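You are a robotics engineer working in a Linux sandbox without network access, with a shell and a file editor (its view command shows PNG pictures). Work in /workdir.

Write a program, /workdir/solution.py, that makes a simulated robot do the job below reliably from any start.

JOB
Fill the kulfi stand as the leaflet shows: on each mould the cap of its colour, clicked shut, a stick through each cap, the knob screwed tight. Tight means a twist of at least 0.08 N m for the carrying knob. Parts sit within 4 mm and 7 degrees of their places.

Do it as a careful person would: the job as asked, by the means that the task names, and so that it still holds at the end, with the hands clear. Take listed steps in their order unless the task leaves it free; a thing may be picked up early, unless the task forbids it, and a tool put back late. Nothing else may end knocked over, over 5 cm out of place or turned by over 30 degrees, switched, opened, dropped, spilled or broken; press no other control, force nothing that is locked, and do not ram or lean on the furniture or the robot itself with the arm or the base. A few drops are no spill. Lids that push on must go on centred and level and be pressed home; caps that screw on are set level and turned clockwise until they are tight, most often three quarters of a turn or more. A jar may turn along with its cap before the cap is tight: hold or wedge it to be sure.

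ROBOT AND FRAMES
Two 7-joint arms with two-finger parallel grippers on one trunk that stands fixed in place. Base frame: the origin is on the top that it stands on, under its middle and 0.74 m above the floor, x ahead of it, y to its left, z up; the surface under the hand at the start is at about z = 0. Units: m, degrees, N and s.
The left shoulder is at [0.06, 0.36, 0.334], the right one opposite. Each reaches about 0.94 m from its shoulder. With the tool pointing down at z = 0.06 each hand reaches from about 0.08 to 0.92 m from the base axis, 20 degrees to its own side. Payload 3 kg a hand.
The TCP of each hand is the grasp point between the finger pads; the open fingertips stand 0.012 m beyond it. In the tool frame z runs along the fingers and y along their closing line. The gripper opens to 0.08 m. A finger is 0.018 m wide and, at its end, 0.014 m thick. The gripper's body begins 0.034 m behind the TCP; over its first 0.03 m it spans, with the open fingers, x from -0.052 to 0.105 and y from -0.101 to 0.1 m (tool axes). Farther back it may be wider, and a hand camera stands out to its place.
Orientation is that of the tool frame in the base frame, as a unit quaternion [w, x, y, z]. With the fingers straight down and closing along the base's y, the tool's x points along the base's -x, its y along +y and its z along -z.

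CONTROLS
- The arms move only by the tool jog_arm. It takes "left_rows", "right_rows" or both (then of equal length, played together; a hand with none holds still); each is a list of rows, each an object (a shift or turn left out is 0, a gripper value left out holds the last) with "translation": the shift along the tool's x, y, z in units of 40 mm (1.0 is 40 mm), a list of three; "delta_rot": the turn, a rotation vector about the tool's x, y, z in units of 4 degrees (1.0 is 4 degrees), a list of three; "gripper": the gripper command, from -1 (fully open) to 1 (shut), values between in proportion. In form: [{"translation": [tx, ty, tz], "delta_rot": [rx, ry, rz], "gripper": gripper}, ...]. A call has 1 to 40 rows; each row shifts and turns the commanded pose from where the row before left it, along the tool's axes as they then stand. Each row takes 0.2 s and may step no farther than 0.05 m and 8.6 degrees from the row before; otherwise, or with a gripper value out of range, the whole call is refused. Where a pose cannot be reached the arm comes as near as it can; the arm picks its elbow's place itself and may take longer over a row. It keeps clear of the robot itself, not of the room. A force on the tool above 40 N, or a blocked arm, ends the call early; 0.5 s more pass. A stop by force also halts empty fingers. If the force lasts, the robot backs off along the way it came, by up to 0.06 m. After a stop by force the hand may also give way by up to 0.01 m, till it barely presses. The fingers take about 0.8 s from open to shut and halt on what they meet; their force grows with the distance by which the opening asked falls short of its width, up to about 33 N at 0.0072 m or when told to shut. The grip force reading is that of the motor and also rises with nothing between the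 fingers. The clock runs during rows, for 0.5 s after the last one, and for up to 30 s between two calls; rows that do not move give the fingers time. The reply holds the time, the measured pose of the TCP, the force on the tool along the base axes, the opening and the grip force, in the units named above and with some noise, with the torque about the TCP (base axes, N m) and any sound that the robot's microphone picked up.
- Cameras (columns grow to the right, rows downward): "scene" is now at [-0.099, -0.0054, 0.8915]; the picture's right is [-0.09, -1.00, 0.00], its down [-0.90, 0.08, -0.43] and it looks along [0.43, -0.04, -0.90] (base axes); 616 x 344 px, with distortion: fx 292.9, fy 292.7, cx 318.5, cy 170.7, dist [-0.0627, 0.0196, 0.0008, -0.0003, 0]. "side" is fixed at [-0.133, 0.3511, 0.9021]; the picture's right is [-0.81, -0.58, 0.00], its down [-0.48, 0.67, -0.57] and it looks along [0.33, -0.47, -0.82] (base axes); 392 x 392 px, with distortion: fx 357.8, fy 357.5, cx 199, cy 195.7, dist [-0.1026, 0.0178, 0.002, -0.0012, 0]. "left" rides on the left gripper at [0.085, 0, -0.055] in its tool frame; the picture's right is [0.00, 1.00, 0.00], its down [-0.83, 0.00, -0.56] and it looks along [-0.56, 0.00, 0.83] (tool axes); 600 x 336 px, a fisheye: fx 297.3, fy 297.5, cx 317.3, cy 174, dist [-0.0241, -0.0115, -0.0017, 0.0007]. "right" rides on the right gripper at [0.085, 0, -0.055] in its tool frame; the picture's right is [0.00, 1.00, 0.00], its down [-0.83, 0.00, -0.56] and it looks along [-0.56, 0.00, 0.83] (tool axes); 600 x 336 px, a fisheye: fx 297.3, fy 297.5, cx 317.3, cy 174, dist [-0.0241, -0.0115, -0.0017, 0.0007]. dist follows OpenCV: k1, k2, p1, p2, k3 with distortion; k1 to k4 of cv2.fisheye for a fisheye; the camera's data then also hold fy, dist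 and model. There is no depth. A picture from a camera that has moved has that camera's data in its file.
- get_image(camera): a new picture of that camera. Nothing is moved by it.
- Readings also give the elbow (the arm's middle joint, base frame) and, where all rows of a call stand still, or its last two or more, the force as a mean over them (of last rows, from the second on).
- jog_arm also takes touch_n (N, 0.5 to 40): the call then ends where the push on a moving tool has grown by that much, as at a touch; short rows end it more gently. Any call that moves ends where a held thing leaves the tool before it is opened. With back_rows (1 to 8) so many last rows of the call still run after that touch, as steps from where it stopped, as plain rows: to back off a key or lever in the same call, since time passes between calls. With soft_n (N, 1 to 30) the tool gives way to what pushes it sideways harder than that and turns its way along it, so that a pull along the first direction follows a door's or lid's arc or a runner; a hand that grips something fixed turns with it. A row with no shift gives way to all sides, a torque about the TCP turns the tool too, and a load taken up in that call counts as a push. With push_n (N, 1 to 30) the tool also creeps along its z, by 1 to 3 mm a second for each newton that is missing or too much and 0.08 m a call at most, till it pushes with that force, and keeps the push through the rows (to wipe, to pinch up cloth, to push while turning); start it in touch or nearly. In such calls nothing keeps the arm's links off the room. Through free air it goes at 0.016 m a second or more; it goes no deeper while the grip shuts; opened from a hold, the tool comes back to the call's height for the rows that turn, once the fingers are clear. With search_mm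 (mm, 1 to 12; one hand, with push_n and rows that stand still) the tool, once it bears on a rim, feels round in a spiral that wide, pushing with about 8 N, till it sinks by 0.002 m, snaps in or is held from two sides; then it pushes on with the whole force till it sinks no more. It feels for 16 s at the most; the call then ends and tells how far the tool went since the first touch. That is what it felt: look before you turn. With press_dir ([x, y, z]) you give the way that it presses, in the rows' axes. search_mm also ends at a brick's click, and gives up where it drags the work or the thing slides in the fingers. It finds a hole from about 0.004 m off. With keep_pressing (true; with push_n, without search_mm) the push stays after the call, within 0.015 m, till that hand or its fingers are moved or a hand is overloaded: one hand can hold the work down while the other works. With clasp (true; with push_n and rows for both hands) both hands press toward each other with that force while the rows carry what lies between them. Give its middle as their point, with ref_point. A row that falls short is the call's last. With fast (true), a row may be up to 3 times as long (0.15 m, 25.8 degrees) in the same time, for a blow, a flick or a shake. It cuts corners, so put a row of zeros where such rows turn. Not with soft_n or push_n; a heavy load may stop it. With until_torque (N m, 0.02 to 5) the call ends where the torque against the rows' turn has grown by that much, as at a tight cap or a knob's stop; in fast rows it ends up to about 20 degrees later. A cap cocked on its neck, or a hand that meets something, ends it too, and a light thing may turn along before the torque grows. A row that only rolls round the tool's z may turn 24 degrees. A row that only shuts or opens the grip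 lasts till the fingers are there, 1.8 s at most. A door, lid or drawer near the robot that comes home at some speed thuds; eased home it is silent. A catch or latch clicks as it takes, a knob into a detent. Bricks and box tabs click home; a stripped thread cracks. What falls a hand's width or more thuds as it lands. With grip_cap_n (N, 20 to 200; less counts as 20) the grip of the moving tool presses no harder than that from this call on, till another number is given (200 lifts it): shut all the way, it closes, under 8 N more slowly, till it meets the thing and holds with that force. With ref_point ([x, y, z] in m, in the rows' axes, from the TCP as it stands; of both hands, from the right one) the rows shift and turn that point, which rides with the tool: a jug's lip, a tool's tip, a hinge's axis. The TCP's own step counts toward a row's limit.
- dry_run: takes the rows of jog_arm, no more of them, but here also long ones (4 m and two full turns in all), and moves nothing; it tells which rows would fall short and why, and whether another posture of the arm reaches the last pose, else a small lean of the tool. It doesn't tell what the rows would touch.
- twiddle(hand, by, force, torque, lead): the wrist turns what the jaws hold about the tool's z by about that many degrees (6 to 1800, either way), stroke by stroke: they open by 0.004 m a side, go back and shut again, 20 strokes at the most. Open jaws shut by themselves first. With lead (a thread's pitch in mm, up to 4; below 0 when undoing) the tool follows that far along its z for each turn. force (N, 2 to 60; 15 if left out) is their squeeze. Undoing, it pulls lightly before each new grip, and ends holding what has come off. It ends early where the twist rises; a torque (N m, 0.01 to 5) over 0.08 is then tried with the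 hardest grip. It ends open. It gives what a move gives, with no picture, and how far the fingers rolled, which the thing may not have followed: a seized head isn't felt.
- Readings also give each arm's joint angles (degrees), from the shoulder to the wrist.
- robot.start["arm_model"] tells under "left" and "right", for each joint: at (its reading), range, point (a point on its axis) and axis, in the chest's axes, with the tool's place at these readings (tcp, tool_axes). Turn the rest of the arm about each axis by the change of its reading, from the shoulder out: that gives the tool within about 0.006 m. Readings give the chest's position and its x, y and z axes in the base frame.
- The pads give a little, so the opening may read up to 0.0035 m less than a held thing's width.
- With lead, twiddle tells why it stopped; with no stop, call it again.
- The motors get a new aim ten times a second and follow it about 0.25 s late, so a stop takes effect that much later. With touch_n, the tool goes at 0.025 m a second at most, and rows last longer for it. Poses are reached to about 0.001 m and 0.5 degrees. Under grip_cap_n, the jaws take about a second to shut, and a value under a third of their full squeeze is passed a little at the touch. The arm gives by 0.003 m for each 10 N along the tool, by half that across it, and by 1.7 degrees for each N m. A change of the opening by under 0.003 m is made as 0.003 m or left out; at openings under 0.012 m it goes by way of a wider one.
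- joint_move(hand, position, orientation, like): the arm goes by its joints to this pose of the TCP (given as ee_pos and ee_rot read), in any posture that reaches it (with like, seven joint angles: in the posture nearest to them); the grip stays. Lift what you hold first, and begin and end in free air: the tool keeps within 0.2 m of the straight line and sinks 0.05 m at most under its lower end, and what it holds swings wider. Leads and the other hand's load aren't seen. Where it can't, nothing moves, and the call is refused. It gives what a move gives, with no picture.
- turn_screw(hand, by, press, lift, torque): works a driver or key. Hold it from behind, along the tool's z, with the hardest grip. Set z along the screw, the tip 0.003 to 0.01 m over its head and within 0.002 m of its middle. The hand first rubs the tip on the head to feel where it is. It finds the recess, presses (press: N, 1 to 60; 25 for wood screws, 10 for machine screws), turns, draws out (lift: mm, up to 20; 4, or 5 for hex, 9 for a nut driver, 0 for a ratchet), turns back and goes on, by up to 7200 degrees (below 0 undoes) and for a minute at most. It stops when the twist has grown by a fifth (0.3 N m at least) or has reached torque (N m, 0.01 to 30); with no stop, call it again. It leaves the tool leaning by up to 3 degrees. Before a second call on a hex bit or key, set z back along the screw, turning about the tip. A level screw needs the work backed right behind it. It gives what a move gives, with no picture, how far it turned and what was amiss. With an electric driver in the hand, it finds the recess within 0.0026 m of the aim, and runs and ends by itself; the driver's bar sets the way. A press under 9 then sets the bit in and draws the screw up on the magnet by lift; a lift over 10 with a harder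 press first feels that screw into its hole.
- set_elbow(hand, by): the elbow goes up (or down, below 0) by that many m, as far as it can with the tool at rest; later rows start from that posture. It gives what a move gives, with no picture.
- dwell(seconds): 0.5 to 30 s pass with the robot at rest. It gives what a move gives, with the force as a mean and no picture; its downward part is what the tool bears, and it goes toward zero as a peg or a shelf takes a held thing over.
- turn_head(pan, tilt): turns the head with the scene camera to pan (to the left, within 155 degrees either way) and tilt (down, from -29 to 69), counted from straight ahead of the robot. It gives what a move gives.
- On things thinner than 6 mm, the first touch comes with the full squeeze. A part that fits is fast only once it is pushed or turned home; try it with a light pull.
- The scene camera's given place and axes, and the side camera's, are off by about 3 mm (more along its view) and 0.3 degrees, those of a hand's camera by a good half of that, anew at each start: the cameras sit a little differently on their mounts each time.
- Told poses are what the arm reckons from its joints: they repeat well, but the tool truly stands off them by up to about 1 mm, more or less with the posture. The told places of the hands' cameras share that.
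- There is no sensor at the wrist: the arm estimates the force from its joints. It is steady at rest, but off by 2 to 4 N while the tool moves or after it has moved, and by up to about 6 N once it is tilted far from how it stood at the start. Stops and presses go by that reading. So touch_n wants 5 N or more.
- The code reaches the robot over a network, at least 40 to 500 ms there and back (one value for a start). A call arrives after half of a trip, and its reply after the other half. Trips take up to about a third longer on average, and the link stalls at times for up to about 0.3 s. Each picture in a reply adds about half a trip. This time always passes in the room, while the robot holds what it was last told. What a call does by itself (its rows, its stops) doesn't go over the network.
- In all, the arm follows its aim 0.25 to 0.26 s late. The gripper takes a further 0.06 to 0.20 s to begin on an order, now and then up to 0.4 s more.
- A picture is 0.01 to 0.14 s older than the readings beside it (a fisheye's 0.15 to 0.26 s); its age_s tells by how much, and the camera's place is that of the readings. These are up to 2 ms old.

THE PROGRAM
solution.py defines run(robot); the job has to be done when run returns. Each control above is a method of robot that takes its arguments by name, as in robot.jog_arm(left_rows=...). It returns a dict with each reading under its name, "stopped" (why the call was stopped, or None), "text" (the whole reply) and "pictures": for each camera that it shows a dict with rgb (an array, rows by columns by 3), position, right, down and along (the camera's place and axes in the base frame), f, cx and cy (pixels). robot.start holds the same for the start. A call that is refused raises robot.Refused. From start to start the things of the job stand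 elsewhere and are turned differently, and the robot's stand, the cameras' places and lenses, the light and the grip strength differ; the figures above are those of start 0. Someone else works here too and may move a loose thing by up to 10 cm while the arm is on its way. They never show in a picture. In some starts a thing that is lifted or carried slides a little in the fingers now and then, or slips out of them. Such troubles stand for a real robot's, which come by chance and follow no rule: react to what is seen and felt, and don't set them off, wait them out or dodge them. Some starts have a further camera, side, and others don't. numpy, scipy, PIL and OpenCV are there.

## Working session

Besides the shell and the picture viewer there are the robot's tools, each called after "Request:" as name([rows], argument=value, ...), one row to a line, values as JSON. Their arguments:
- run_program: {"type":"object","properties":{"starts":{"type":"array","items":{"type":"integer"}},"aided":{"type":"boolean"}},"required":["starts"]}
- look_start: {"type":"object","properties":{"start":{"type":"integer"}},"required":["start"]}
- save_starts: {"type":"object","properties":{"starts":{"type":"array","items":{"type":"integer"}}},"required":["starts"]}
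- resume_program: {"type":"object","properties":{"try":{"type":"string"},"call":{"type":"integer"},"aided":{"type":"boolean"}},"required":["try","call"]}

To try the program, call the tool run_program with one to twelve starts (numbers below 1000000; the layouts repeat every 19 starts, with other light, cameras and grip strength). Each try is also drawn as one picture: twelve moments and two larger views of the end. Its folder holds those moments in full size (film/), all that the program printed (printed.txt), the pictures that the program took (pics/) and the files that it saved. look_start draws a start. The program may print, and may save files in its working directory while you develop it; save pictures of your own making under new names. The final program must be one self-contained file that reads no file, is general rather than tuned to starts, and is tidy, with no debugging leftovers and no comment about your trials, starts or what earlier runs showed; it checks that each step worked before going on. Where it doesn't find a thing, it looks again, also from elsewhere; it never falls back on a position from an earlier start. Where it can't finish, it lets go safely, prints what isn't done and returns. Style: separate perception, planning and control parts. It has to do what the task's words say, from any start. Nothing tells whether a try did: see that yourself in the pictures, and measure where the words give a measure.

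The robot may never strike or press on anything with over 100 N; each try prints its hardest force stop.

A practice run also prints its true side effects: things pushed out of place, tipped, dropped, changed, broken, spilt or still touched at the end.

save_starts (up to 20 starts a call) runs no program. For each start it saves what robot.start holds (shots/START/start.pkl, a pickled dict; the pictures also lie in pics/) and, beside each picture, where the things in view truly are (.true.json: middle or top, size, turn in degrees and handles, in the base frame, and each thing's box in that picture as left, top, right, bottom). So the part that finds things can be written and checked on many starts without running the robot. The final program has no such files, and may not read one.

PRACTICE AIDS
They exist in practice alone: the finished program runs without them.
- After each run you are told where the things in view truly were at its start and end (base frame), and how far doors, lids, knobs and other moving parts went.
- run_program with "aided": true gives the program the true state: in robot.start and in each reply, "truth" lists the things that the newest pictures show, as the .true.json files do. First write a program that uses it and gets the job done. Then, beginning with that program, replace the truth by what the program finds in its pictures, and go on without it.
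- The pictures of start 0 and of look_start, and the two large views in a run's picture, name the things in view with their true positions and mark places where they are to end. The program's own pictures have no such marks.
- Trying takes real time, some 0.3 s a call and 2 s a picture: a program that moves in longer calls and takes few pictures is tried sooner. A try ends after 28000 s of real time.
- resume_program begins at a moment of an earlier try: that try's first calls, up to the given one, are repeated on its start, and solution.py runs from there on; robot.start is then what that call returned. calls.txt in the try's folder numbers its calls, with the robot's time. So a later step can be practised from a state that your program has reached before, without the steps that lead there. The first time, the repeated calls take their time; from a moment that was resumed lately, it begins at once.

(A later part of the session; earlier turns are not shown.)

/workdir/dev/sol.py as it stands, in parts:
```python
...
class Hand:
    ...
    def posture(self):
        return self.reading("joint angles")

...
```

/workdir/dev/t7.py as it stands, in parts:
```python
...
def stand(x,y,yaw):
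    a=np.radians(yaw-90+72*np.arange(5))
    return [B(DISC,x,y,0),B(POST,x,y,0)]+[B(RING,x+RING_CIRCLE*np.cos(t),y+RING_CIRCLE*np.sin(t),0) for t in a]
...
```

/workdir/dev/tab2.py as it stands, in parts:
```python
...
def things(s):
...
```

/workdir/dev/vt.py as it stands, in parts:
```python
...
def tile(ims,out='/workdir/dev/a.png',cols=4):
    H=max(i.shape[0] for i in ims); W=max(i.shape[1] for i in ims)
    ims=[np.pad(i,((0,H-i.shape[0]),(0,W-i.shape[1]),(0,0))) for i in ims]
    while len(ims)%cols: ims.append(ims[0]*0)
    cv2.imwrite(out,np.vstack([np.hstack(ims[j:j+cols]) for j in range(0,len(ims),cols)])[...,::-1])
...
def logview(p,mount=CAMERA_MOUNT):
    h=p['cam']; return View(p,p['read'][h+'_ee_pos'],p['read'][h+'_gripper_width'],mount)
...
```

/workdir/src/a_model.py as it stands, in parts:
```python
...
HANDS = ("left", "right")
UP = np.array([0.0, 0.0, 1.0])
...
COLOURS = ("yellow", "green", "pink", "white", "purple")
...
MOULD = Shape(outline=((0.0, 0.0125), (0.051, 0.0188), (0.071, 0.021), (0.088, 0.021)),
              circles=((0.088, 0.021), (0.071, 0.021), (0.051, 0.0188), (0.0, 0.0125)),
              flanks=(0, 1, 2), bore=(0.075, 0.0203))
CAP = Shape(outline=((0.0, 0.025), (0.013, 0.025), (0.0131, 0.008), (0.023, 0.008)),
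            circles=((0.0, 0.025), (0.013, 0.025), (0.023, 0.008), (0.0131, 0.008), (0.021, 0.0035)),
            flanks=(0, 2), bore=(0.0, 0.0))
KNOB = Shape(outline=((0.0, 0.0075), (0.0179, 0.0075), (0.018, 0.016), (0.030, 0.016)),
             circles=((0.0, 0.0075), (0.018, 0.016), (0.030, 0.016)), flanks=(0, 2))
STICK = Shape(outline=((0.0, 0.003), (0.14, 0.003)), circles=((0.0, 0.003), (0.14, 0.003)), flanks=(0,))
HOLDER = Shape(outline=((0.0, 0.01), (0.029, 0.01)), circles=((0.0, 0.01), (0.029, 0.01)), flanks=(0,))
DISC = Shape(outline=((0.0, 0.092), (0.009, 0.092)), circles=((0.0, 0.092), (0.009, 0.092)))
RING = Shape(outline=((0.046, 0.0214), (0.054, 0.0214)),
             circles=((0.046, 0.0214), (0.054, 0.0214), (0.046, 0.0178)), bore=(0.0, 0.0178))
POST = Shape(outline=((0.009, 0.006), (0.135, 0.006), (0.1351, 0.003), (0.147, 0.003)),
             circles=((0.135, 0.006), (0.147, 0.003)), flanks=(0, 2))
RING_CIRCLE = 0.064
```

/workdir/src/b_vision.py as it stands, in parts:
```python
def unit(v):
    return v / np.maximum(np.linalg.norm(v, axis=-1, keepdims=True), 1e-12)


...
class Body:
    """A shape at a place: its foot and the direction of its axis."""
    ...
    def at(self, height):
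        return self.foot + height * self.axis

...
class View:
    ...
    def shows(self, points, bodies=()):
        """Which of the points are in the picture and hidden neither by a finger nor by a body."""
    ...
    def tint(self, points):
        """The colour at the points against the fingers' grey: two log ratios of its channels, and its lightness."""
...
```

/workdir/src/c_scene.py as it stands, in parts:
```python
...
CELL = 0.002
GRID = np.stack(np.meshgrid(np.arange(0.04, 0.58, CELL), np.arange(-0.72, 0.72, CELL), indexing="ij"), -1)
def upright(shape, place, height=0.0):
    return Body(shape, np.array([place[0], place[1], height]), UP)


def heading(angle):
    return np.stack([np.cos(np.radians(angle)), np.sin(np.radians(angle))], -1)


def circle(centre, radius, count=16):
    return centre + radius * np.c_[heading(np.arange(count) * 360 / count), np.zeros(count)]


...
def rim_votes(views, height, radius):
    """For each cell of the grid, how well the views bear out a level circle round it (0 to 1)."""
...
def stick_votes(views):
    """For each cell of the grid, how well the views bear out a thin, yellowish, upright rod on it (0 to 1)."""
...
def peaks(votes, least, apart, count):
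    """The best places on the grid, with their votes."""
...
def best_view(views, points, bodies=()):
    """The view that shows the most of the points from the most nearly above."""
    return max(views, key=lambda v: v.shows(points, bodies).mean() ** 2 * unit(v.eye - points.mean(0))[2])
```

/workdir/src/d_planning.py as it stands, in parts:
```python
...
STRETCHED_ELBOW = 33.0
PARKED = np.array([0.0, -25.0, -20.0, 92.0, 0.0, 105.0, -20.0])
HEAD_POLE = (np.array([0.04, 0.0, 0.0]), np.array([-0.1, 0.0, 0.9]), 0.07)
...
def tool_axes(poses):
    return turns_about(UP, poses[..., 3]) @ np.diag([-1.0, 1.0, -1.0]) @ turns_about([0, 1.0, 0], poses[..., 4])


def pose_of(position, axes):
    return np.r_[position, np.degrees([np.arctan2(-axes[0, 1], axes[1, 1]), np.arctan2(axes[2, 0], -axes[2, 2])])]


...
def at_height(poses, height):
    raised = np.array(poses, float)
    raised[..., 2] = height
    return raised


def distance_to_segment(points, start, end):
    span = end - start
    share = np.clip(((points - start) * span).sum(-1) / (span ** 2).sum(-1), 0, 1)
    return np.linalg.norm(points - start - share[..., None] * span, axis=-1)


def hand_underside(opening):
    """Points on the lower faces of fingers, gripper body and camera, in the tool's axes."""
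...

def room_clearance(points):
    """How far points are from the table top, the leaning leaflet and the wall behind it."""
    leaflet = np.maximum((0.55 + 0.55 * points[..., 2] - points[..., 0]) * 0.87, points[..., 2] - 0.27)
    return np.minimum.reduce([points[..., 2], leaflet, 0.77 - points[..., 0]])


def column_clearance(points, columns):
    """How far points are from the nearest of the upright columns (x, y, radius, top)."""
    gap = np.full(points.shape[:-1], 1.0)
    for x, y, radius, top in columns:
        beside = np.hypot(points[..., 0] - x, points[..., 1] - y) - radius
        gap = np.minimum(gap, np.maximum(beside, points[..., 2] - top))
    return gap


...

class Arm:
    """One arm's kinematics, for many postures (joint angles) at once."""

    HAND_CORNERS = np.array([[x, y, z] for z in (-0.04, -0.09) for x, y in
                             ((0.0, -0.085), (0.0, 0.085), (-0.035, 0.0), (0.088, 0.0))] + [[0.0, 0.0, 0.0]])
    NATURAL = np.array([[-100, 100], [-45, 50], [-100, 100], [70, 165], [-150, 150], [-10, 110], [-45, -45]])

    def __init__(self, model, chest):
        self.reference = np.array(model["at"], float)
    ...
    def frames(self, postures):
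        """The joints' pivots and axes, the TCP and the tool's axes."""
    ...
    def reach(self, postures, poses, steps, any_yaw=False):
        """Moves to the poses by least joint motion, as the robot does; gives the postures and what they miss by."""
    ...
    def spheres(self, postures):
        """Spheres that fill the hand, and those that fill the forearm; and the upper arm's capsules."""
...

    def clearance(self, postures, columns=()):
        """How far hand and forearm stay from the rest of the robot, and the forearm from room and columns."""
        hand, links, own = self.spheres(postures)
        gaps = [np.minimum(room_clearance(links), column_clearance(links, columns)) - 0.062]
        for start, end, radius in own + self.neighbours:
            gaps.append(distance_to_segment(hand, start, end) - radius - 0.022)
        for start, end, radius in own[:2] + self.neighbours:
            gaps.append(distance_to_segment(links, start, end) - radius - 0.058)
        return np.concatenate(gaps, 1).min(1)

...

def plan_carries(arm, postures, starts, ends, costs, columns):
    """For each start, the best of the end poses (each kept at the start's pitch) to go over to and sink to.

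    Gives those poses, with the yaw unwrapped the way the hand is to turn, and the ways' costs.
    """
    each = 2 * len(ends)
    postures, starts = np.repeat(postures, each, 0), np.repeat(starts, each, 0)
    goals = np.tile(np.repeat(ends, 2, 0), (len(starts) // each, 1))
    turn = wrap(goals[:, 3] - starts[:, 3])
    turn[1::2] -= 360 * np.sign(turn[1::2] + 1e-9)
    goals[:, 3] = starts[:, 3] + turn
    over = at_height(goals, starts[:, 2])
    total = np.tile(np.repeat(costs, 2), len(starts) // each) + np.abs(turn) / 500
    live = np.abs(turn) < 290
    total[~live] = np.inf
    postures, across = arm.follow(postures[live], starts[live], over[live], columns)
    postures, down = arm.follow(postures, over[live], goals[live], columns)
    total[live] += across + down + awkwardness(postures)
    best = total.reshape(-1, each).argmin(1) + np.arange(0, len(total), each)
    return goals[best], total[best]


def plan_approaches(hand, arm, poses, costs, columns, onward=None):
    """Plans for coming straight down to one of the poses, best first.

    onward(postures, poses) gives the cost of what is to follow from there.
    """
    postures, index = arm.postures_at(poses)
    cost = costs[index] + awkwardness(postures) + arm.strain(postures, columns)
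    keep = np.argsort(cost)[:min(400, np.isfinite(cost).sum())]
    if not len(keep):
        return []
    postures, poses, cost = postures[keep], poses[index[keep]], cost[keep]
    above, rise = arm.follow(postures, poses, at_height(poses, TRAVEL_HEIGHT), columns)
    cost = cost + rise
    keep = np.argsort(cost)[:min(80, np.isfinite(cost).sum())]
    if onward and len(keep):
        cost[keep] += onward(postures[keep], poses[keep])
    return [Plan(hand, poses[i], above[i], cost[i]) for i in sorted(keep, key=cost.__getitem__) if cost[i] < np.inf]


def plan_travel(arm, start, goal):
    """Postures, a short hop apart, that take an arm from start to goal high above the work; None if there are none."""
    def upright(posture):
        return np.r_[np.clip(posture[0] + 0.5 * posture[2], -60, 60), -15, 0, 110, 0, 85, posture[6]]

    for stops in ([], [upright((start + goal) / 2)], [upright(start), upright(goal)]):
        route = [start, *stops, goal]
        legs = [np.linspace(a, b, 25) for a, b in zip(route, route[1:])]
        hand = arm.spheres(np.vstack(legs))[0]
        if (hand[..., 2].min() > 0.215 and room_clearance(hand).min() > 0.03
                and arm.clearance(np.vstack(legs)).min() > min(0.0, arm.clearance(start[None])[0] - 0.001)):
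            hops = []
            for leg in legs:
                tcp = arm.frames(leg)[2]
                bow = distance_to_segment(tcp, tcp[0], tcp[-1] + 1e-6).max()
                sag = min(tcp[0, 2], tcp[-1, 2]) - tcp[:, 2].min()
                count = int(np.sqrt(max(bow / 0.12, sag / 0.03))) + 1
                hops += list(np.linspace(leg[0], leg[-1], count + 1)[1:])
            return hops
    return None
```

View /workdir/dev/a.png

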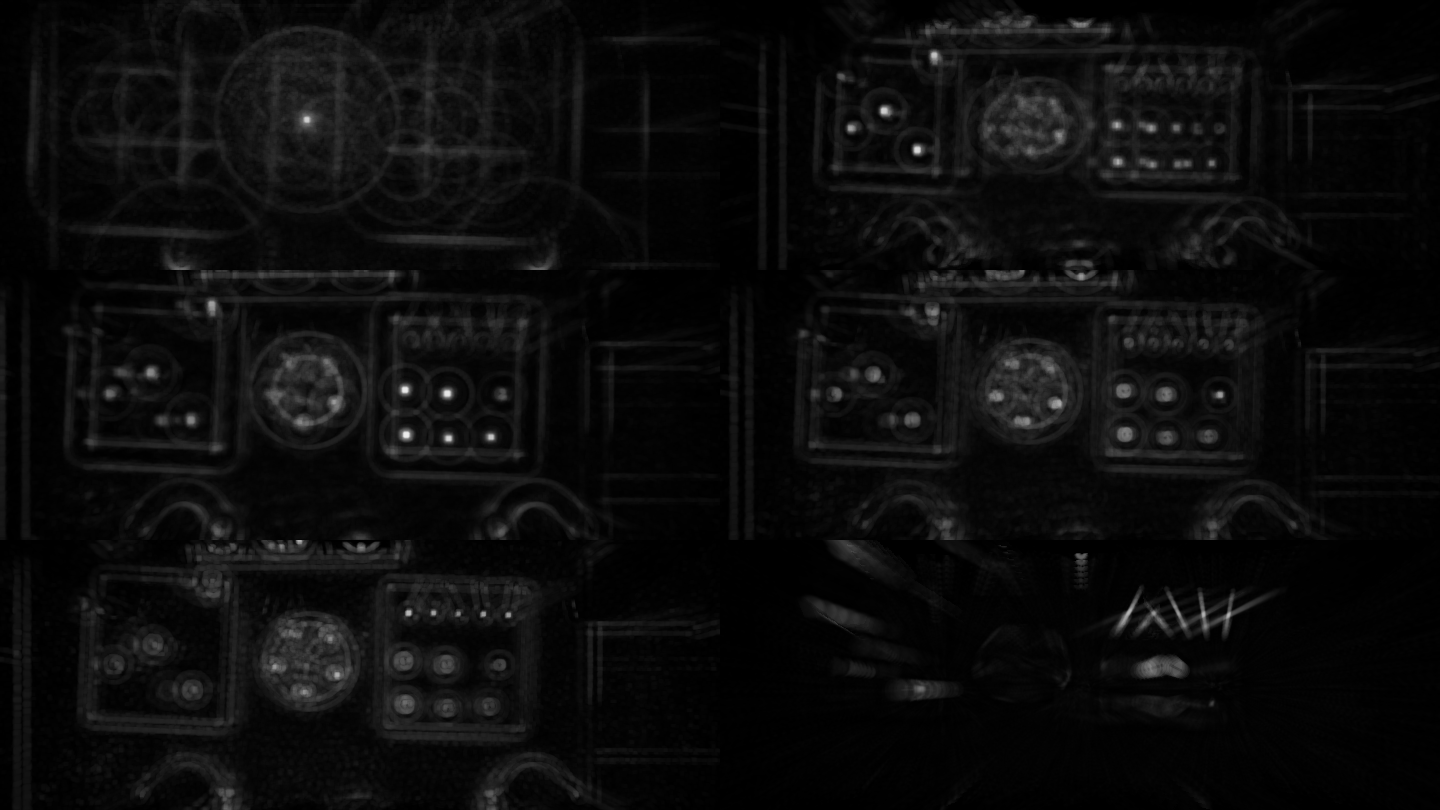

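```bash
cd /workdir; python3 - <<'E'
s=open('src/d_planning.py').read()
a=s.index('def room_clearance'); b=s.index('class Arm:')
s=s[:a]+'''class Space:
    """What stands in the arms' way: the room, and the things of the job as upright columns (x, y, radius, top)."""

    def __init__(self, bodies=(), stand=None):
        self.columns = [(*body.at(body.shape.height / 2)[:2],
                         body.shape.radius + body.shape.height / 2 * np.hypot(*body.axis[:2]),
                         max(body.foot[2], body.at(body.shape.height)[2]) + body.shape.radius * np.hypot(*body.axis[:2]))
                        for body in bodies]
        self.rack_edge = 0.48 if stand is None else max(0.48, stand.centre[1] + 0.55)

    def room_gap(self, points):
        """How far points are from the table, the leaning leaflet, the wall, and the rack on the wall to the left."""
        x, y, z = np.moveaxis(points, -1, 0)
        leaflet = np.maximum((0.55 + 0.55 * z - x) * 0.87, z - 0.27)
        rack = np.maximum.reduce([0.41 - x, self.rack_edge - y, 0.28 - z])
        return np.minimum.reduce([z, leaflet, 0.76 - x, rack])

    def column_gap(self, points):
        gap = np.full(points.shape[:-1], 1.0)
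        for x, y, radius, top in self.columns:
            beside = np.hypot(points[..., 0] - x, points[..., 1] - y) - radius
            gap = np.minimum(gap, np.maximum(beside, points[..., 2] - top))
        return gap

    def hand_gap(self, poses, opening):
        """How much room the hand has at each pose, and on its way straight down to it."""
        points = poses[:, None, :3] + hand_underside(opening) @ tool_axes(poses).transpose(0, 2, 1)
        return np.minimum(self.column_gap(points), self.room_gap(points + 0.01 * UP)).min(1)


'''+s[b:]
s=s.replace('''    def clearance(self, postures, columns=()):
        """How far hand and forearm stay from the rest of the robot, and the forearm from room and columns."""
        hand, links, own = self.spheres(postures)
        gaps = [np.minimum(room_clearance(links), column_clearance(links, columns)) - 0.062]''','''    def clearance(self, postures, space):
        """How far hand and forearm stay from the rest of the robot and the room, and the forearm from the things."""
        hand, links, own = self.spheres(postures)
        gaps = [np.minimum(space.room_gap(links), space.column_gap(links)) - 0.062, space.room_gap(hand[:, 4:8]) - 0.02]''')
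s=s.replace('columns=()','space').replace(', columns)',', space)').replace(', columns, onward',', space, onward').replace('costs, columns):','costs, space):')
s=s.replace('PARKED = np.array([0.0, -25.0, -20.0, 92.0, 0.0, 105.0, -20.0])','PARKED = np.array([0.0, -12.0, -75.0, 118.0, 0.0, 85.0, -45.0])')
a=s.index('def plan_travel')
s=s[:a]+'''def plan_travel(arm, start, goal, space):
    """Postures, a short hop apart, that take an arm from start to goal high above the work; None if there are none."""
    def drawn_in(posture):
        swing = np.clip(posture[0] + 0.8 * posture[2], -80, 60)
        return np.r_[max(swing, 0), -32, min(swing, 0), 132, 0, 80, posture[6]]

    least = min(0.0, arm.clearance(start[None], space)[0] - 0.001)
    for stops in ([], [drawn_in((start + goal) / 2)], [drawn_in(start)], [drawn_in(goal)],
                  [drawn_in(start), drawn_in(goal)]):
        route = [start, *stops, goal]
        legs = [np.linspace(a, b, 25) for a, b in zip(route, route[1:])]
        hand = arm.spheres(np.vstack(legs))[0]
        if (hand[..., 2].min() > 0.215 and space.room_gap(hand).min() > 0.03
                and arm.clearance(np.vstack(legs), space).min() > least):
            hops = []
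            for leg in legs:
                tcp = arm.frames(leg)[2]
                bow = distance_to_segment(tcp, tcp[0], tcp[-1] + 1e-6).max()
                sag = min(tcp[0, 2], tcp[-1, 2]) - tcp[:, 2].min()
                count = int(np.sqrt(max(bow / 0.12, sag / 0.03))) + 1
                hops += list(np.linspace(leg[0], leg[-1], count + 1)[1:])
            return hops
    return None
'''
open('src/d_planning.py','w').write(s)
E
grep -n "columns" src/d_planning.py; cd dev; cat > t10.py <<'E'
from vt import *
S=pickle.load(open('../shots/0/start.pkl','rb'))
A={h:Arm(S['arm_model'][h],np.array(S['chest position'])) for h in HANDS}; a=A['left']; print(a.limits.T)
for q in ([0,-12,-75,118,0,85,-45],[0,-20,-75,118,0,85,-45],[0,-20,-70,110,0,60,-45],[0,-32,-75,132,0,80,-45],[0,-32,0,132,0,80,-45],[0,-32,-40,132,0,80,-45],[-20,-20,-50,125,0,80,-45]):
    q=np.array([q],float); h,l,_=a.spheres(q); p=a.frames(q)
    print(q[0],'tcp',p[2][0].round(2),'z',p[3][0][:,2].round(2),'elbow',l[0,0].round(2),'wrist',l[0,3].round(2),'hand',h[0].min(0).round(2),h[0].max(0).round(2),a.clearance(q,Space()))
for s in range(38):
    S=pickle.load(open(f'../shots/{s}/start.pkl','rb'))
    for h in HANDS:
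        a=A[h]; q=np.array([S[h+'_joint angles']]); p=a.frames(q); ps=pose_of(p[2][0],p[3][0])[None]
        q2,_=a.reach(q,at_height(ps,0.36),5); hops=plan_travel(a,q2[0],PARKED,Space())
        print(s,h,ps[0,:3].round(2),None if hops is None else len(hops),end='   ')
    print()
E
python3 t10.py
```

```text
62:    """What stands in the arms' way: the room, and the things of the job as upright columns (x, y, radius, top)."""
65:        self.columns = [(*body.at(body.shape.height / 2)[:2],
80:        for x, y, radius, top in self.columns:
[[-164.  -99. -164.    6. -164.  -33. -209.]
 [ 164.   99.  164.  174.  164.  179.  119.]]
[  0. -12. -75. 118.   0.  85. -45.] tcp [0.18 0.8  0.34] z [ 0.09 -0.38 -0.92] elbow [0.02 0.44 0.65] wrist [0.13 0.8  0.56] hand [0.09 0.75 0.34] [0.21 0.91 0.46] [0.1806]
[  0. -20. -75. 118.   0.  85. -45.] tcp [0.18 0.8  0.36] z [ 0.22 -0.38 -0.9 ] elbow [-0.03  0.44  0.64] wrist [0.1  0.8  0.57] hand [0.08 0.75 0.36] [0.2  0.91 0.48] [0.1936]
[  0. -20. -70. 110.   0.  60. -45.] tcp [0.23 0.92 0.47] z [ 0.39  0.16 -0.91] elbow [-0.02  0.44  0.64] wrist [0.12 0.8  0.64] hand [0.12 0.83 0.47] [0.25 0.99 0.57] [0.1621]
[  0. -32. -75. 132.   0.  80. -45.] tcp [0.2  0.74 0.3 ] z [ 0.33 -0.51 -0.79] elbow [-0.09  0.44  0.61] wrist [0.09 0.77 0.49] hand [0.09 0.69 0.28] [0.22 0.85 0.42] [0.1669]
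[  0. -32.   0. 132.   0.  80. -45.] tcp [0.44 0.36 0.45] z [ 0. -0. -1.] elbow [-0.04  0.36  0.65] wrist [0.35 0.36 0.66] hand [0.38 0.3  0.45] [0.5  0.42 0.54] [-0.0021]
[  0. -32. -40. 132.   0.  80. -45.] tcp [0.37 0.61 0.41] z [ 0.11 -0.34 -0.93] elbow [-0.05  0.41  0.64] wrist [0.27 0.63 0.61] hand [0.27 0.54 0.41] [0.4  0.72 0.52] [-0.0006]
[-20. -20. -50. 125.   0.  80. -45.] tcp [0.21 0.77 0.37] z [ 0.16 -0.29 -0.94] elbow [-0.02  0.4   0.65] wrist [0.14 0.75 0.59] hand [0.12 0.71 0.37] [0.24 0.87 0.48] [0.1591]
0 left [0.67 0.01 0.31] None   0 right [ 0.38 -0.38  0.31] 1   
1 left [0.66 0.17 0.35] None   1 right [ 0.46 -0.3   0.33] 1   
2 left [0.66 0.   0.26] None   2 right [ 0.35 -0.38  0.33] 1   
3 left [0.6  0.03 0.3 ] None   3 right [ 0.54 -0.44  0.25] 1   
4 left [0.58 0.23 0.26] None   4 right [ 0.63 -0.3   0.35] 2   
5 left [0.67 0.21 0.29] None   5 right [ 0.56 -0.21  0.32] 2   
6 left [0.66 0.16 0.35] None   6 right [ 0.51 -0.34  0.33] 1   
7 left [0.56 0.34 0.25] None   7 right [ 0.59 -0.16  0.3 ] 2   
8 left [0.66 0.14 0.34] None   8 right [ 0.51 -0.41  0.28] 1   
9 left [0.58 0.24 0.3 ] None   9 right [ 0.45 -0.25  0.34] 2   
10 left [0.49 0.37 0.3 ] None   10 right [ 0.55 -0.11  0.27] 2   
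11 left [0.59 0.22 0.33] None   11 right [ 0.49 -0.19  0.35] 2   
12 left [0.61 0.27 0.28] None   12 right [ 0.49 -0.2   0.34] 2   
13 left [0.58 0.37 0.24] None   13 right [ 0.52 -0.16  0.27] 2   
14 left [0.54 0.02 0.33] None   14 right [ 0.44 -0.42  0.34] 1   
15 left [0.67 0.1  0.28] None   15 right [ 0.57 -0.4   0.34] 1   
16 left [0.56 0.38 0.34] None   16 right [ 0.57 -0.16  0.3 ] 2   
17 left [0.58 0.16 0.28] None   17 right [ 0.47 -0.22  0.3 ] 2   
18 left [0.61 0.01 0.28] None   18 right [ 0.42 -0.37  0.28] 1   
19 left [ 0.55 -0.04  0.31] None   19 right [ 0.47 -0.48  0.3 ] 1   
20 left [0.59 0.11 0.34] None   20 right [ 0.49 -0.28  0.29] 1   
21 left [0.56 0.06 0.32] None   21 right [ 0.49 -0.48  0.26] 1   
22 left [0.61 0.13 0.3 ] None   22 right [ 0.46 -0.3   0.3 ] 1   
23 left [0.57 0.19 0.25] None   23 right [ 0.52 -0.24  0.34] 2   
24 left [0.57 0.24 0.29] None   24 right [ 0.53 -0.25  0.26] 2   
25 left [0.61 0.25 0.26] None   25 right [ 0.45 -0.24  0.3 ] 2   
26 left [0.53 0.34 0.34] None   26 right [ 0.56 -0.05  0.33] 2   
27 left [0.64 0.07 0.27] None   27 right [ 0.44 -0.34  0.33] 1   
28 left [0.52 0.19 0.34] None   28 right [ 0.6  -0.34  0.27] 1   
29 left [0.55 0.43 0.26] None   29 right [ 0.54 -0.15  0.28] 2   
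30 left [0.65 0.24 0.3 ] None   30 right [ 0.56 -0.26  0.26] 2   
31 left [0.49 0.27 0.33] None   31 right [ 0.66 -0.18  0.29] 2   
32 left [0.49 0.29 0.32] None   32 right [ 0.52 -0.21  0.35] 2   
33 left [ 0.55 -0.    0.31] None   33 right [ 0.39 -0.41  0.34] 1   
34 left [0.58 0.14 0.28] None   34 right [ 0.49 -0.35  0.29] 1   
35 left [0.52 0.36 0.35] None   35 right [ 0.66 -0.13  0.26] 2   
36 left [0.59 0.23 0.32] None   36 right [ 0.58 -0.31  0.26] 1   
37 left [0.67 0.05 0.26] None   37 right [ 0.39 -0.47  0.33] 1   
```

```bash
cd /workdir; sed -i 's/return np.r_\[max(swing, 0), -32, min(swing, 0), 132, 0, 80, posture\[6\]\]/return np.r_[max(swing, 0), -58, min(swing, 0), 146, 0, 88, posture[6]]/; s/PARKED = np.array(\[0.0, -12.0, -75.0, 118.0, 0.0, 85.0, -45.0\])/PARKED = np.array([0.0, -25.0, -70.0, 118.0, 0.0, 85.0, -45.0])/' src/d_planning.py; cd dev; sed -i 's/^for q in (.*):/for q in (PARKED,[0,-58,0,146,0,88,-45],[0,-58,-56,146,0,88,-45],[40,-58,0,146,0,88,-45],[60,-58,0,146,0,88,-45]):/' t10.py; python3 t10.py | awk 'NR<8 || NR%3==0'
```

```text
[[-164.  -99. -164.    6. -164.  -33. -209.]
 [ 164.   99.  164.  174.  164.  179.  119.]]
[  0. -25. -70. 118.   0.  85. -45.] tcp [0.21 0.79 0.39] z [ 0.27 -0.37 -0.89] elbow [-0.05  0.44  0.63] wrist [0.11 0.79 0.59] hand [0.1  0.74 0.38] [0.23 0.9  0.5 ] [0.1724]
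[  0. -58.   0. 146.   0.  88. -45.] tcp [0.32 0.36 0.47] z [ 0.07 -0.   -1.  ] elbow [-0.16  0.36  0.57] wrist [0.22 0.36 0.67] hand [0.25 0.3  0.47] [0.38 0.42 0.56] [0.0397]
[  0. -58. -56. 146.   0.  88. -45.] tcp [0.26 0.57 0.37] z [ 0.26 -0.67 -0.7 ] elbow [-0.18  0.43  0.54] wrist [0.13 0.66 0.53] hand [0.16 0.53 0.35] [0.28 0.69 0.49] [0.1207]
[ 40. -58.   0. 146.   0.  88. -45.] tcp [0.26 0.19 0.47] z [ 0.05 -0.04 -1.  ] elbow [-0.11  0.5   0.57] wrist [0.18 0.26 0.67] hand [0.17 0.16 0.47] [0.34 0.29 0.56] [0.1295]
[ 60. -58.   0. 146.   0.  88. -45.] tcp [0.19 0.14 0.47] z [ 0.03 -0.06 -1.  ] elbow [-0.05  0.55  0.57] wrist [0.14 0.22 0.67] hand [0.1  0.1  0.47] [0.27 0.23 0.56] [0.1224]
1 left [0.66 0.17 0.35] 3   1 right [ 0.46 -0.3   0.33] 1   
4 left [0.58 0.23 0.26] 3   4 right [ 0.63 -0.3   0.35] 2   
7 left [0.56 0.34 0.25] 3   7 right [ 0.59 -0.16  0.3 ] 2   
10 left [0.49 0.37 0.3 ] None   10 right [ 0.55 -0.11  0.27] 2   
13 left [0.58 0.37 0.24] None   13 right [ 0.52 -0.16  0.27] 2   
16 left [0.56 0.38 0.34] None   16 right [ 0.57 -0.16  0.3 ] 2   
19 left [ 0.55 -0.04  0.31] 2   19 right [ 0.47 -0.48  0.3 ] 1   
22 left [0.61 0.13 0.3 ] 3   22 right [ 0.46 -0.3   0.3 ] 1   
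25 left [0.61 0.25 0.26] 3   25 right [ 0.45 -0.24  0.3 ] 2   
28 left [0.52 0.19 0.34] 3   28 right [ 0.6  -0.34  0.27] 1   
31 left [0.49 0.27 0.33] 3   31 right [ 0.66 -0.18  0.29] 2   
34 left [0.58 0.14 0.28] 3   34 right [ 0.49 -0.35  0.29] 1   
37 left [0.67 0.05 0.26] 3   37 right [ 0.39 -0.47  0.33] 1   
```

```bash
cd /workdir; cat >> src/c_scene.py <<'E'


@dataclass
class Stand:
    """The kulfi stand: its centre on the table, and the direction from there to the yellow mould's ring."""
    centre: np.ndarray
    angle: float

    def bearing(self, colour):
        return self.angle + 72 * COLOURS.index(colour)

    def place(self, colour):
        """The middle of that colour's ring; for any other colour, the post."""
        return self.centre + RING_CIRCLE * heading(self.bearing(colour)) if colour in COLOURS else self.centre

    def bodies(self):
        return ([upright(DISC, self.centre), upright(POST, self.centre)]
                + [upright(shape, self.place(colour)) for colour in COLOURS for shape in (RING, CUP)])

    def moved(self, motion):
        rot, shift = motion
        return Stand(rot[:2, :2] @ self.centre + shift[:2], self.angle + np.degrees(np.arctan2(rot[1, 0], rot[0, 0])))


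@dataclass(eq=False)
class Part:
    """A part that is still to be fitted, where it was last seen."""
    kind: Kind
    colour: str
    body: Body

    def bodies(self):
        return [self.body] + [Body(HOLDER, self.body.foot, UP)] * (self.kind is STICKS)


def find_stand(views):
    """The stand, with the ring nearest to the robot taken for the front one; None if the views don't show it."""
    discs = peaks(rim_votes(views, DISC.height, DISC.radius) * (GRID[..., 0] > 0.15), 0.45, 0.1, 1)
    if not discs:
        return None
    centre, angles = discs[0][0], np.arange(144.0, 216.0)
    cells = np.round((centre + RING_CIRCLE * heading(angles[:, None] + 72 * np.arange(5)) - GRID[0, 0]) / CELL)
    votes = cv2.GaussianBlur(rim_votes(views, RING.height, RING.radius), (0, 0), 1.5)
    return Stand(centre, angles[cv2.remap(votes, *np.float32(cells.T[::-1]), cv2.INTER_LINEAR).sum(0).argmax()])


def colour_likeness(view, kind, body):
    """How like each of the kind's colours the body looks in the view (0 to 1)."""
    if kind is STICKS:
        points = body.at(np.linspace(0.05, 0.13, 9)[:, None])
    else:
        points = circle(body.at(kind.patch[0]), kind.patch[1])
    *tint, lightness = view.tint(points)
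    tints = np.array(list(kind.tints.values()))
    miss = np.linalg.norm((tints - tint) / (0.09 + 0.25 * np.linalg.norm(tints, axis=1, keepdims=True)), axis=1)
    least, most = kind.lightness
    off = np.maximum(least + 0.7 * np.linalg.norm(tints, axis=1) * -1 - lightness, lightness - most).clip(0) / 0.2
    return np.exp(-0.5 * (miss ** 2 + off ** 2))


def find_parts(views, kind, known):
    """The upright parts of a kind that the views show beside the known bodies."""
    votes = rim_votes(views, TRAY_FLOOR - 0.001 + kind.rim[0], kind.rim[1])
    if kind is STICKS:
        votes = np.sqrt(votes * stick_votes(views))
    votes = votes * (GRID[..., 0] < 0.53)
    for body in known:
        votes = votes * (np.linalg.norm(GRID - body.foot[:2], axis=2) > body.shape.radius + kind.rim[1] - 0.005)
    bodies, scores = [], []
    for place, vote in peaks(votes, 0.3, 1.5 * kind.rim[1], 20):
        body = upright(kind.shape, place, TRAY_FLOOR)
        patch = circle(body.at(kind.patch[0]), kind.patch[1])
        weights = np.array([view.shows(patch).all() * unit(view.eye - patch[0])[2] ** 4 for view in views])
        bodies.append(body)
        scores.append(vote * weights @ [colour_likeness(view, kind, body) for view in views] / (weights.sum() + 0.1))
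    colours = list(kind.tints) * (len(COLOURS) if kind is STICKS else 1)
    scores = np.tile(np.reshape(scores, (-1, len(kind.tints))), len(colours) // len(kind.tints))
    return [(Part(kind, colours[j], bodies[i]), scores[i, j]) for i, j in zip(*linear_sum_assignment(-scores))], scores
E
python3 - <<'E'
s=open('/workdir/src/a_model.py').read()
s=s.replace('''    grasp: float ''','''    lightness: tuple  # how light it is at least and at most, as the log of its ratio to the fingers' grey
    grasp: float ''')
s=s.replace('patch=(0.088, 0.008), grasp','patch=(0.088, 0.008), lightness=(-0.4, 1.0), grasp').replace('patch=(0.013, 0.017), grasp','patch=(0.013, 0.017), lightness=(-0.6, 1.0), grasp').replace('patch=(0.030, 0.008), grasp','patch=(0.030, 0.008), lightness=(-3.0, -0.6), grasp').replace('patch=(0.1, 0.0), grasp','patch=(0.1, 0.0), lightness=(-0.8, 1.0), grasp')
open('/workdir/src/a_model.py','w').write(s)
E
cd dev; cat > t9.py <<'E'
from vt import *
ims=[]
for s in (1,4,5,6,7,10,13):
    L=pickle.load(open(f'../runs/011_start{s}/log.pkl','rb'))
    V=[logview(L[i],L[i]['mount']) for i in (1,2,4,5)]
    T={}
    for i in (1,2,4,5):
        for t in L[i]['read']['truth']: T[t['name']+str(t['centre'][:2])]=t
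    def name(p):
        t=min(T.values(),key=lambda t:np.linalg.norm(t['centre'][:2]-p)); d=np.linalg.norm(t['centre'][:2]-p)
        return t['name'][:3]+t['name'][-1]+'%.0f'%(d*1000) if d<0.008 else '(%.2f,%.2f)'%tuple(p)
    st=find_stand(V); tr=[t for t in T.values() if 'kulfi' in t['name']][0]; print(s,st,tr['centre'],(tr['yaw']-90-144)%72+144)
    known=st.bodies()[:1]
    for k in (CAPS,MOULDS,STICKS,KNOBS):
        P,sc=find_parts(V,k,known); print('  ',k.name,' '.join('%s=%s:%.2f'%(p.colour,name(p.body.foot[:2]),v) for p,v in P),'next',np.sort(sc.max(1))[::-1][len(P):len(P)+2].round(2))
        known+=[b for p,v in P if v>0.2 for b in p.bodies()]
        if k in(KNOBS,STICKS):
            b=P[0][0].body; pts=circle(b.at(.03),.008) if k is KNOBS else b.at(np.linspace(0.05, 0.13, 9)[:, None]); print('      tint',best_view(V,pts).tint(pts).round(2))
E
python3 t9.py | cut -c1-260
```

```text
Traceback (most recent call last):
  File "/workdir/dev/t9.py", line 1, in <module>
    from vt import *
  File "/workdir/dev/vt.py", line 7, in <module>
    from sol import *
  File "/workdir/dev/sol.py", line 406, in <module>
    class Part:
  File "/workdir/dev/sol.py", line 408, in Part
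    kind: Kind
          ^^^^
NameError: name 'Kind' is not defined
```

```bash
cd /workdir; grep -n -A4 "RING_CIRCLE" src/a_model.py | cat -A | head; grep -n "^def unit\|^class Body" src/*.py; tail -c 300 src/a_model.py
```

```text
56:RING_CIRCLE = 0.064$
src/b_vision.py:3:def unit(v):
src/b_vision.py:8:class Body:
 0.0214), (0.054, 0.0214)),
             circles=((0.046, 0.0214), (0.054, 0.0214), (0.046, 0.0178)), bore=(0.0, 0.0178))
POST = Shape(outline=((0.009, 0.006), (0.135, 0.006), (0.1351, 0.003), (0.147, 0.003)),
             circles=((0.135, 0.006), (0.147, 0.003)), flanks=(0, 2))
RING_CIRCLE = 0.064
```

```bash
cd /workdir; cat >> src/a_model.py <<'E'
TRAY_FLOOR = 0.004


@dataclass(frozen=True, eq=False)
class Kind:
    """What the parts of one kind share. Heights are measured from the part's foot."""
    name: str
    shape: Shape
    rim: tuple        # (height, radius) of the circle by which it is found from above
    patch: tuple      # (height, radius) of a circle on which it shows its colour
    tints: dict       # by colour: log(red / green) and log(yellow / blue), against the fingers' grey
    lightness: tuple  # the least and the most, as the log of its ratio to the fingers' grey
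    grasp: float      # where the TCP is when it is held
    width: float      # what the jaws read when they hold it
    opening: float    # how far the jaws open round it
    seat: float       # how high its foot stands above the table when it is home


MOULDS = Kind("mould", MOULD, rim=(0.088, 0.021), patch=(0.088, 0.008), lightness=(-0.4, 1.0),
              tints={"yellow": (0.18, 0.88), "green": (-0.11, 0.40), "pink": (0.30, 0.10),
                     "white": (0.07, 0.15), "purple": (0.28, -0.20)},
              grasp=0.079, width=0.0422, opening=0.064, seat=0.012)
CAPS = Kind("cap", CAP, rim=(0.013, 0.025), patch=(0.013, 0.017), lightness=(-0.6, 1.0),
            tints={"yellow": (0.23, 1.25), "green": (-0.52, 0.32), "pink": (0.59, 0.08),
                   "white": (0.03, 0.05), "purple": (0.43, -0.42)},
            grasp=0.0145, width=0.0496, opening=0.068, seat=0.090)
KNOBS = Kind("knob", KNOB, rim=(0.028, 0.016), patch=(0.030, 0.008), lightness=(-3.0, -0.6),
             tints={"black": (0.0, 0.0)}, grasp=0.0245, width=0.0322, opening=0.054, seat=0.135)
STICKS = Kind("stick", STICK, rim=(0.029, 0.01), patch=(0.1, 0.0), lightness=(-0.8, 1.0),
              tints={"bamboo": (0.2, 0.5)}, grasp=0.134, width=0.0052, opening=0.028, seat=0.016)
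E
sed -i 's/^POST = Shape/CUP = Shape(outline=((0.009, 0.016), (0.017, 0.016)), circles=((0.017, 0.016), (0.017, 0.0137)), bore=(0.0, 0.0137))\nPOST = Shape/' src/a_model.py; cd dev; python3 t9.py | cut -c1-260
```

```text
1 Stand(centre=array([0.4  , 0.002]), angle=np.float64(170.0)) [0.401, 0.002, 0.074] 170.0
   cap white=whip3:0.88 pink=pinp3:0.85 yellow=yelp2:0.58 green=grep2:0.75 purple=purp2:0.69 next [0.32 0.32]
   mould yellow=mand1:0.80 pink=rosd2:0.78 white=mald1:0.71 green=pisd1:0.60 purple=jamd2:0.51 next [0.24 0.21]
   stick bamboo=bamk2:0.53 bamboo=bamk2:0.49 bamboo=bamk3:0.45 bamboo=bamk3:0.47 bamboo=(0.44,-0.21):0.33 next [0.33]
      tint [ 0.19  0.5  -0.55]
   knob black=(0.34,-0.38):0.60 next [0.26 0.16]
      tint [ 0.02 -0.   -1.34]
4 Stand(centre=array([0.422, 0.032]), angle=np.float64(184.0)) [0.422, 0.033, 0.074] 183.0
   cap white=whip1:0.88 pink=pinp2:0.85 yellow=yelp1:0.54 green=grep3:0.75 purple=purp2:0.69 next [0.33 0.3 ]
   mould pink=rosd1:0.78 yellow=mand1:0.80 purple=jamd1:0.62 green=pisd2:0.60 white=mald1:0.52 next [0.23 0.22]
   stick bamboo=bamk1:0.55 bamboo=bamk1:0.52 bamboo=bamk2:0.50 bamboo=bamk2:0.44 bamboo=bamk2:0.43 next [0.36]
      tint [ 0.19  0.5  -0.56]
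   knob black=(0.36,-0.36):0.57 next [0.17 0.14]
      tint [ 0.02  0.01 -1.28]
5 Stand(centre=array([0.422, 0.022]), angle=np.float64(153.0)) [0.423, 0.021, 0.074] 155.0
   cap white=whip2:0.88 pink=pinp1:0.85 yellow=yelp0:0.63 green=grep1:0.77 purple=purp1:0.71 next [0.32 0.32]
   mould yellow=mand1:0.81 pink=rosd1:0.79 green=pisd1:0.63 white=mald3:0.56 purple=jamd1:0.59 next [0.25 0.25]
   stick bamboo=bamk2:0.58 bamboo=bamk1:0.51 bamboo=bamk2:0.41 bamboo=bamk0:0.54 bamboo=bamk2:0.52 next [0.3]
      tint [ 0.18  0.5  -0.54]
   knob black=(0.34,-0.38):0.59 next [0.2  0.19]
      tint [ 0.02  0.   -1.33]
6 Stand(centre=array([0.386, 0.016]), angle=np.float64(171.0)) [0.387, 0.016, 0.074] 171.0
   cap white=whip2:0.87 pink=pinp2:0.85 yellow=yelp1:0.61 green=grep3:0.74 purple=purp1:0.67 next [0.32 0.31]
   mould yellow=mand1:0.81 pink=rosd2:0.78 white=mald1:0.69 purple=jamd1:0.62 green=pisd1:0.59 next [0.33 0.29]
   stick bamboo=bamk1:0.57 bamboo=bamk1:0.53 bamboo=bamk1:0.53 bamboo=bamk1:0.50 bamboo=bamk2:0.46 next []
      tint [ 0.2   0.5  -0.64]
   knob black=(0.35,-0.40):0.58 next [0.25 0.22]
      tint [ 0.01  0.01 -1.37]
7 Stand(centre=array([0.34 , 0.104]), angle=np.float64(173.0)) [0.341, 0.105, 0.074] 173.0
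   cap white=whip1:0.88 pink=pinp1:0.87 yellow=yelp2:0.59 green=grep2:0.77 purple=purp3:0.69 next [0.31 0.31]
   mould yellow=mand0:0.77 pink=rosd1:0.72 white=mald1:0.61 purple=jamd2:0.52 green=pisd2:0.22 next [0.03 0.  ]
   stick bamboo=bamk2:0.59 bamboo=bamk2:0.56 bamboo=bamk3:0.56 bamboo=bamk3:0.30 bamboo=bamk2:0.44 next []
      tint [ 0.18  0.46 -0.61]
   knob black=(0.33,-0.28):0.52 next [0.23 0.06]
      tint [ 0.01 -0.01 -1.14]
10 Stand(centre=array([0.338, 0.108]), angle=np.float64(181.0)) [0.34, 0.108, 0.074] 182.0
   cap white=whip3:0.88 pink=pinp2:0.87 yellow=yelp2:0.61 green=grep1:0.77 purple=purp3:0.70 next [0.32 0.31]
   mould yellow=mand3:0.76 pink=rosd2:0.73 white=mald1:0.59 purple=jamd1:0.56 green=pisd1:0.45 next [0.31 0.26]
   stick bamboo=bamk1:0.64 bamboo=bamk0:0.60 bamboo=bamk1:0.58 bamboo=bamk2:0.53 bamboo=bamk1:0.48 next [0.11 0.  ]
      tint [ 0.18  0.47 -0.56]
   knob black=(0.31,-0.28):0.59 next [0.22 0.18]
      tint [ 0.02  0.01 -1.23]
13 Stand(centre=array([0.404, 0.062]), angle=np.float64(198.0)) [0.405, 0.063, 0.074] 198.0
   cap white=whip1:0.87 pink=pinp1:0.86 yellow=yelp0:0.48 green=grep1:0.72 purple=purp1:0.66 next [0.31 0.3 ]
   mould yellow=mand1:0.79 white=mald1:0.77 pink=rosd1:0.75 purple=jamd1:0.60 green=(0.52,0.23):0.03 next [0.07 0.06]
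   stick bamboo=bamk2:0.52 bamboo=bamk1:0.53 bamboo=bamk1:0.53 bamboo=bamk1:0.42 bamboo=bamk1:0.42 next [0.27]
      tint [ 0.18  0.48 -0.59]
   knob black=(0.36,-0.33):0.51 next [0.16 0.15]
      tint [ 0.05  0.01 -1.28]
```

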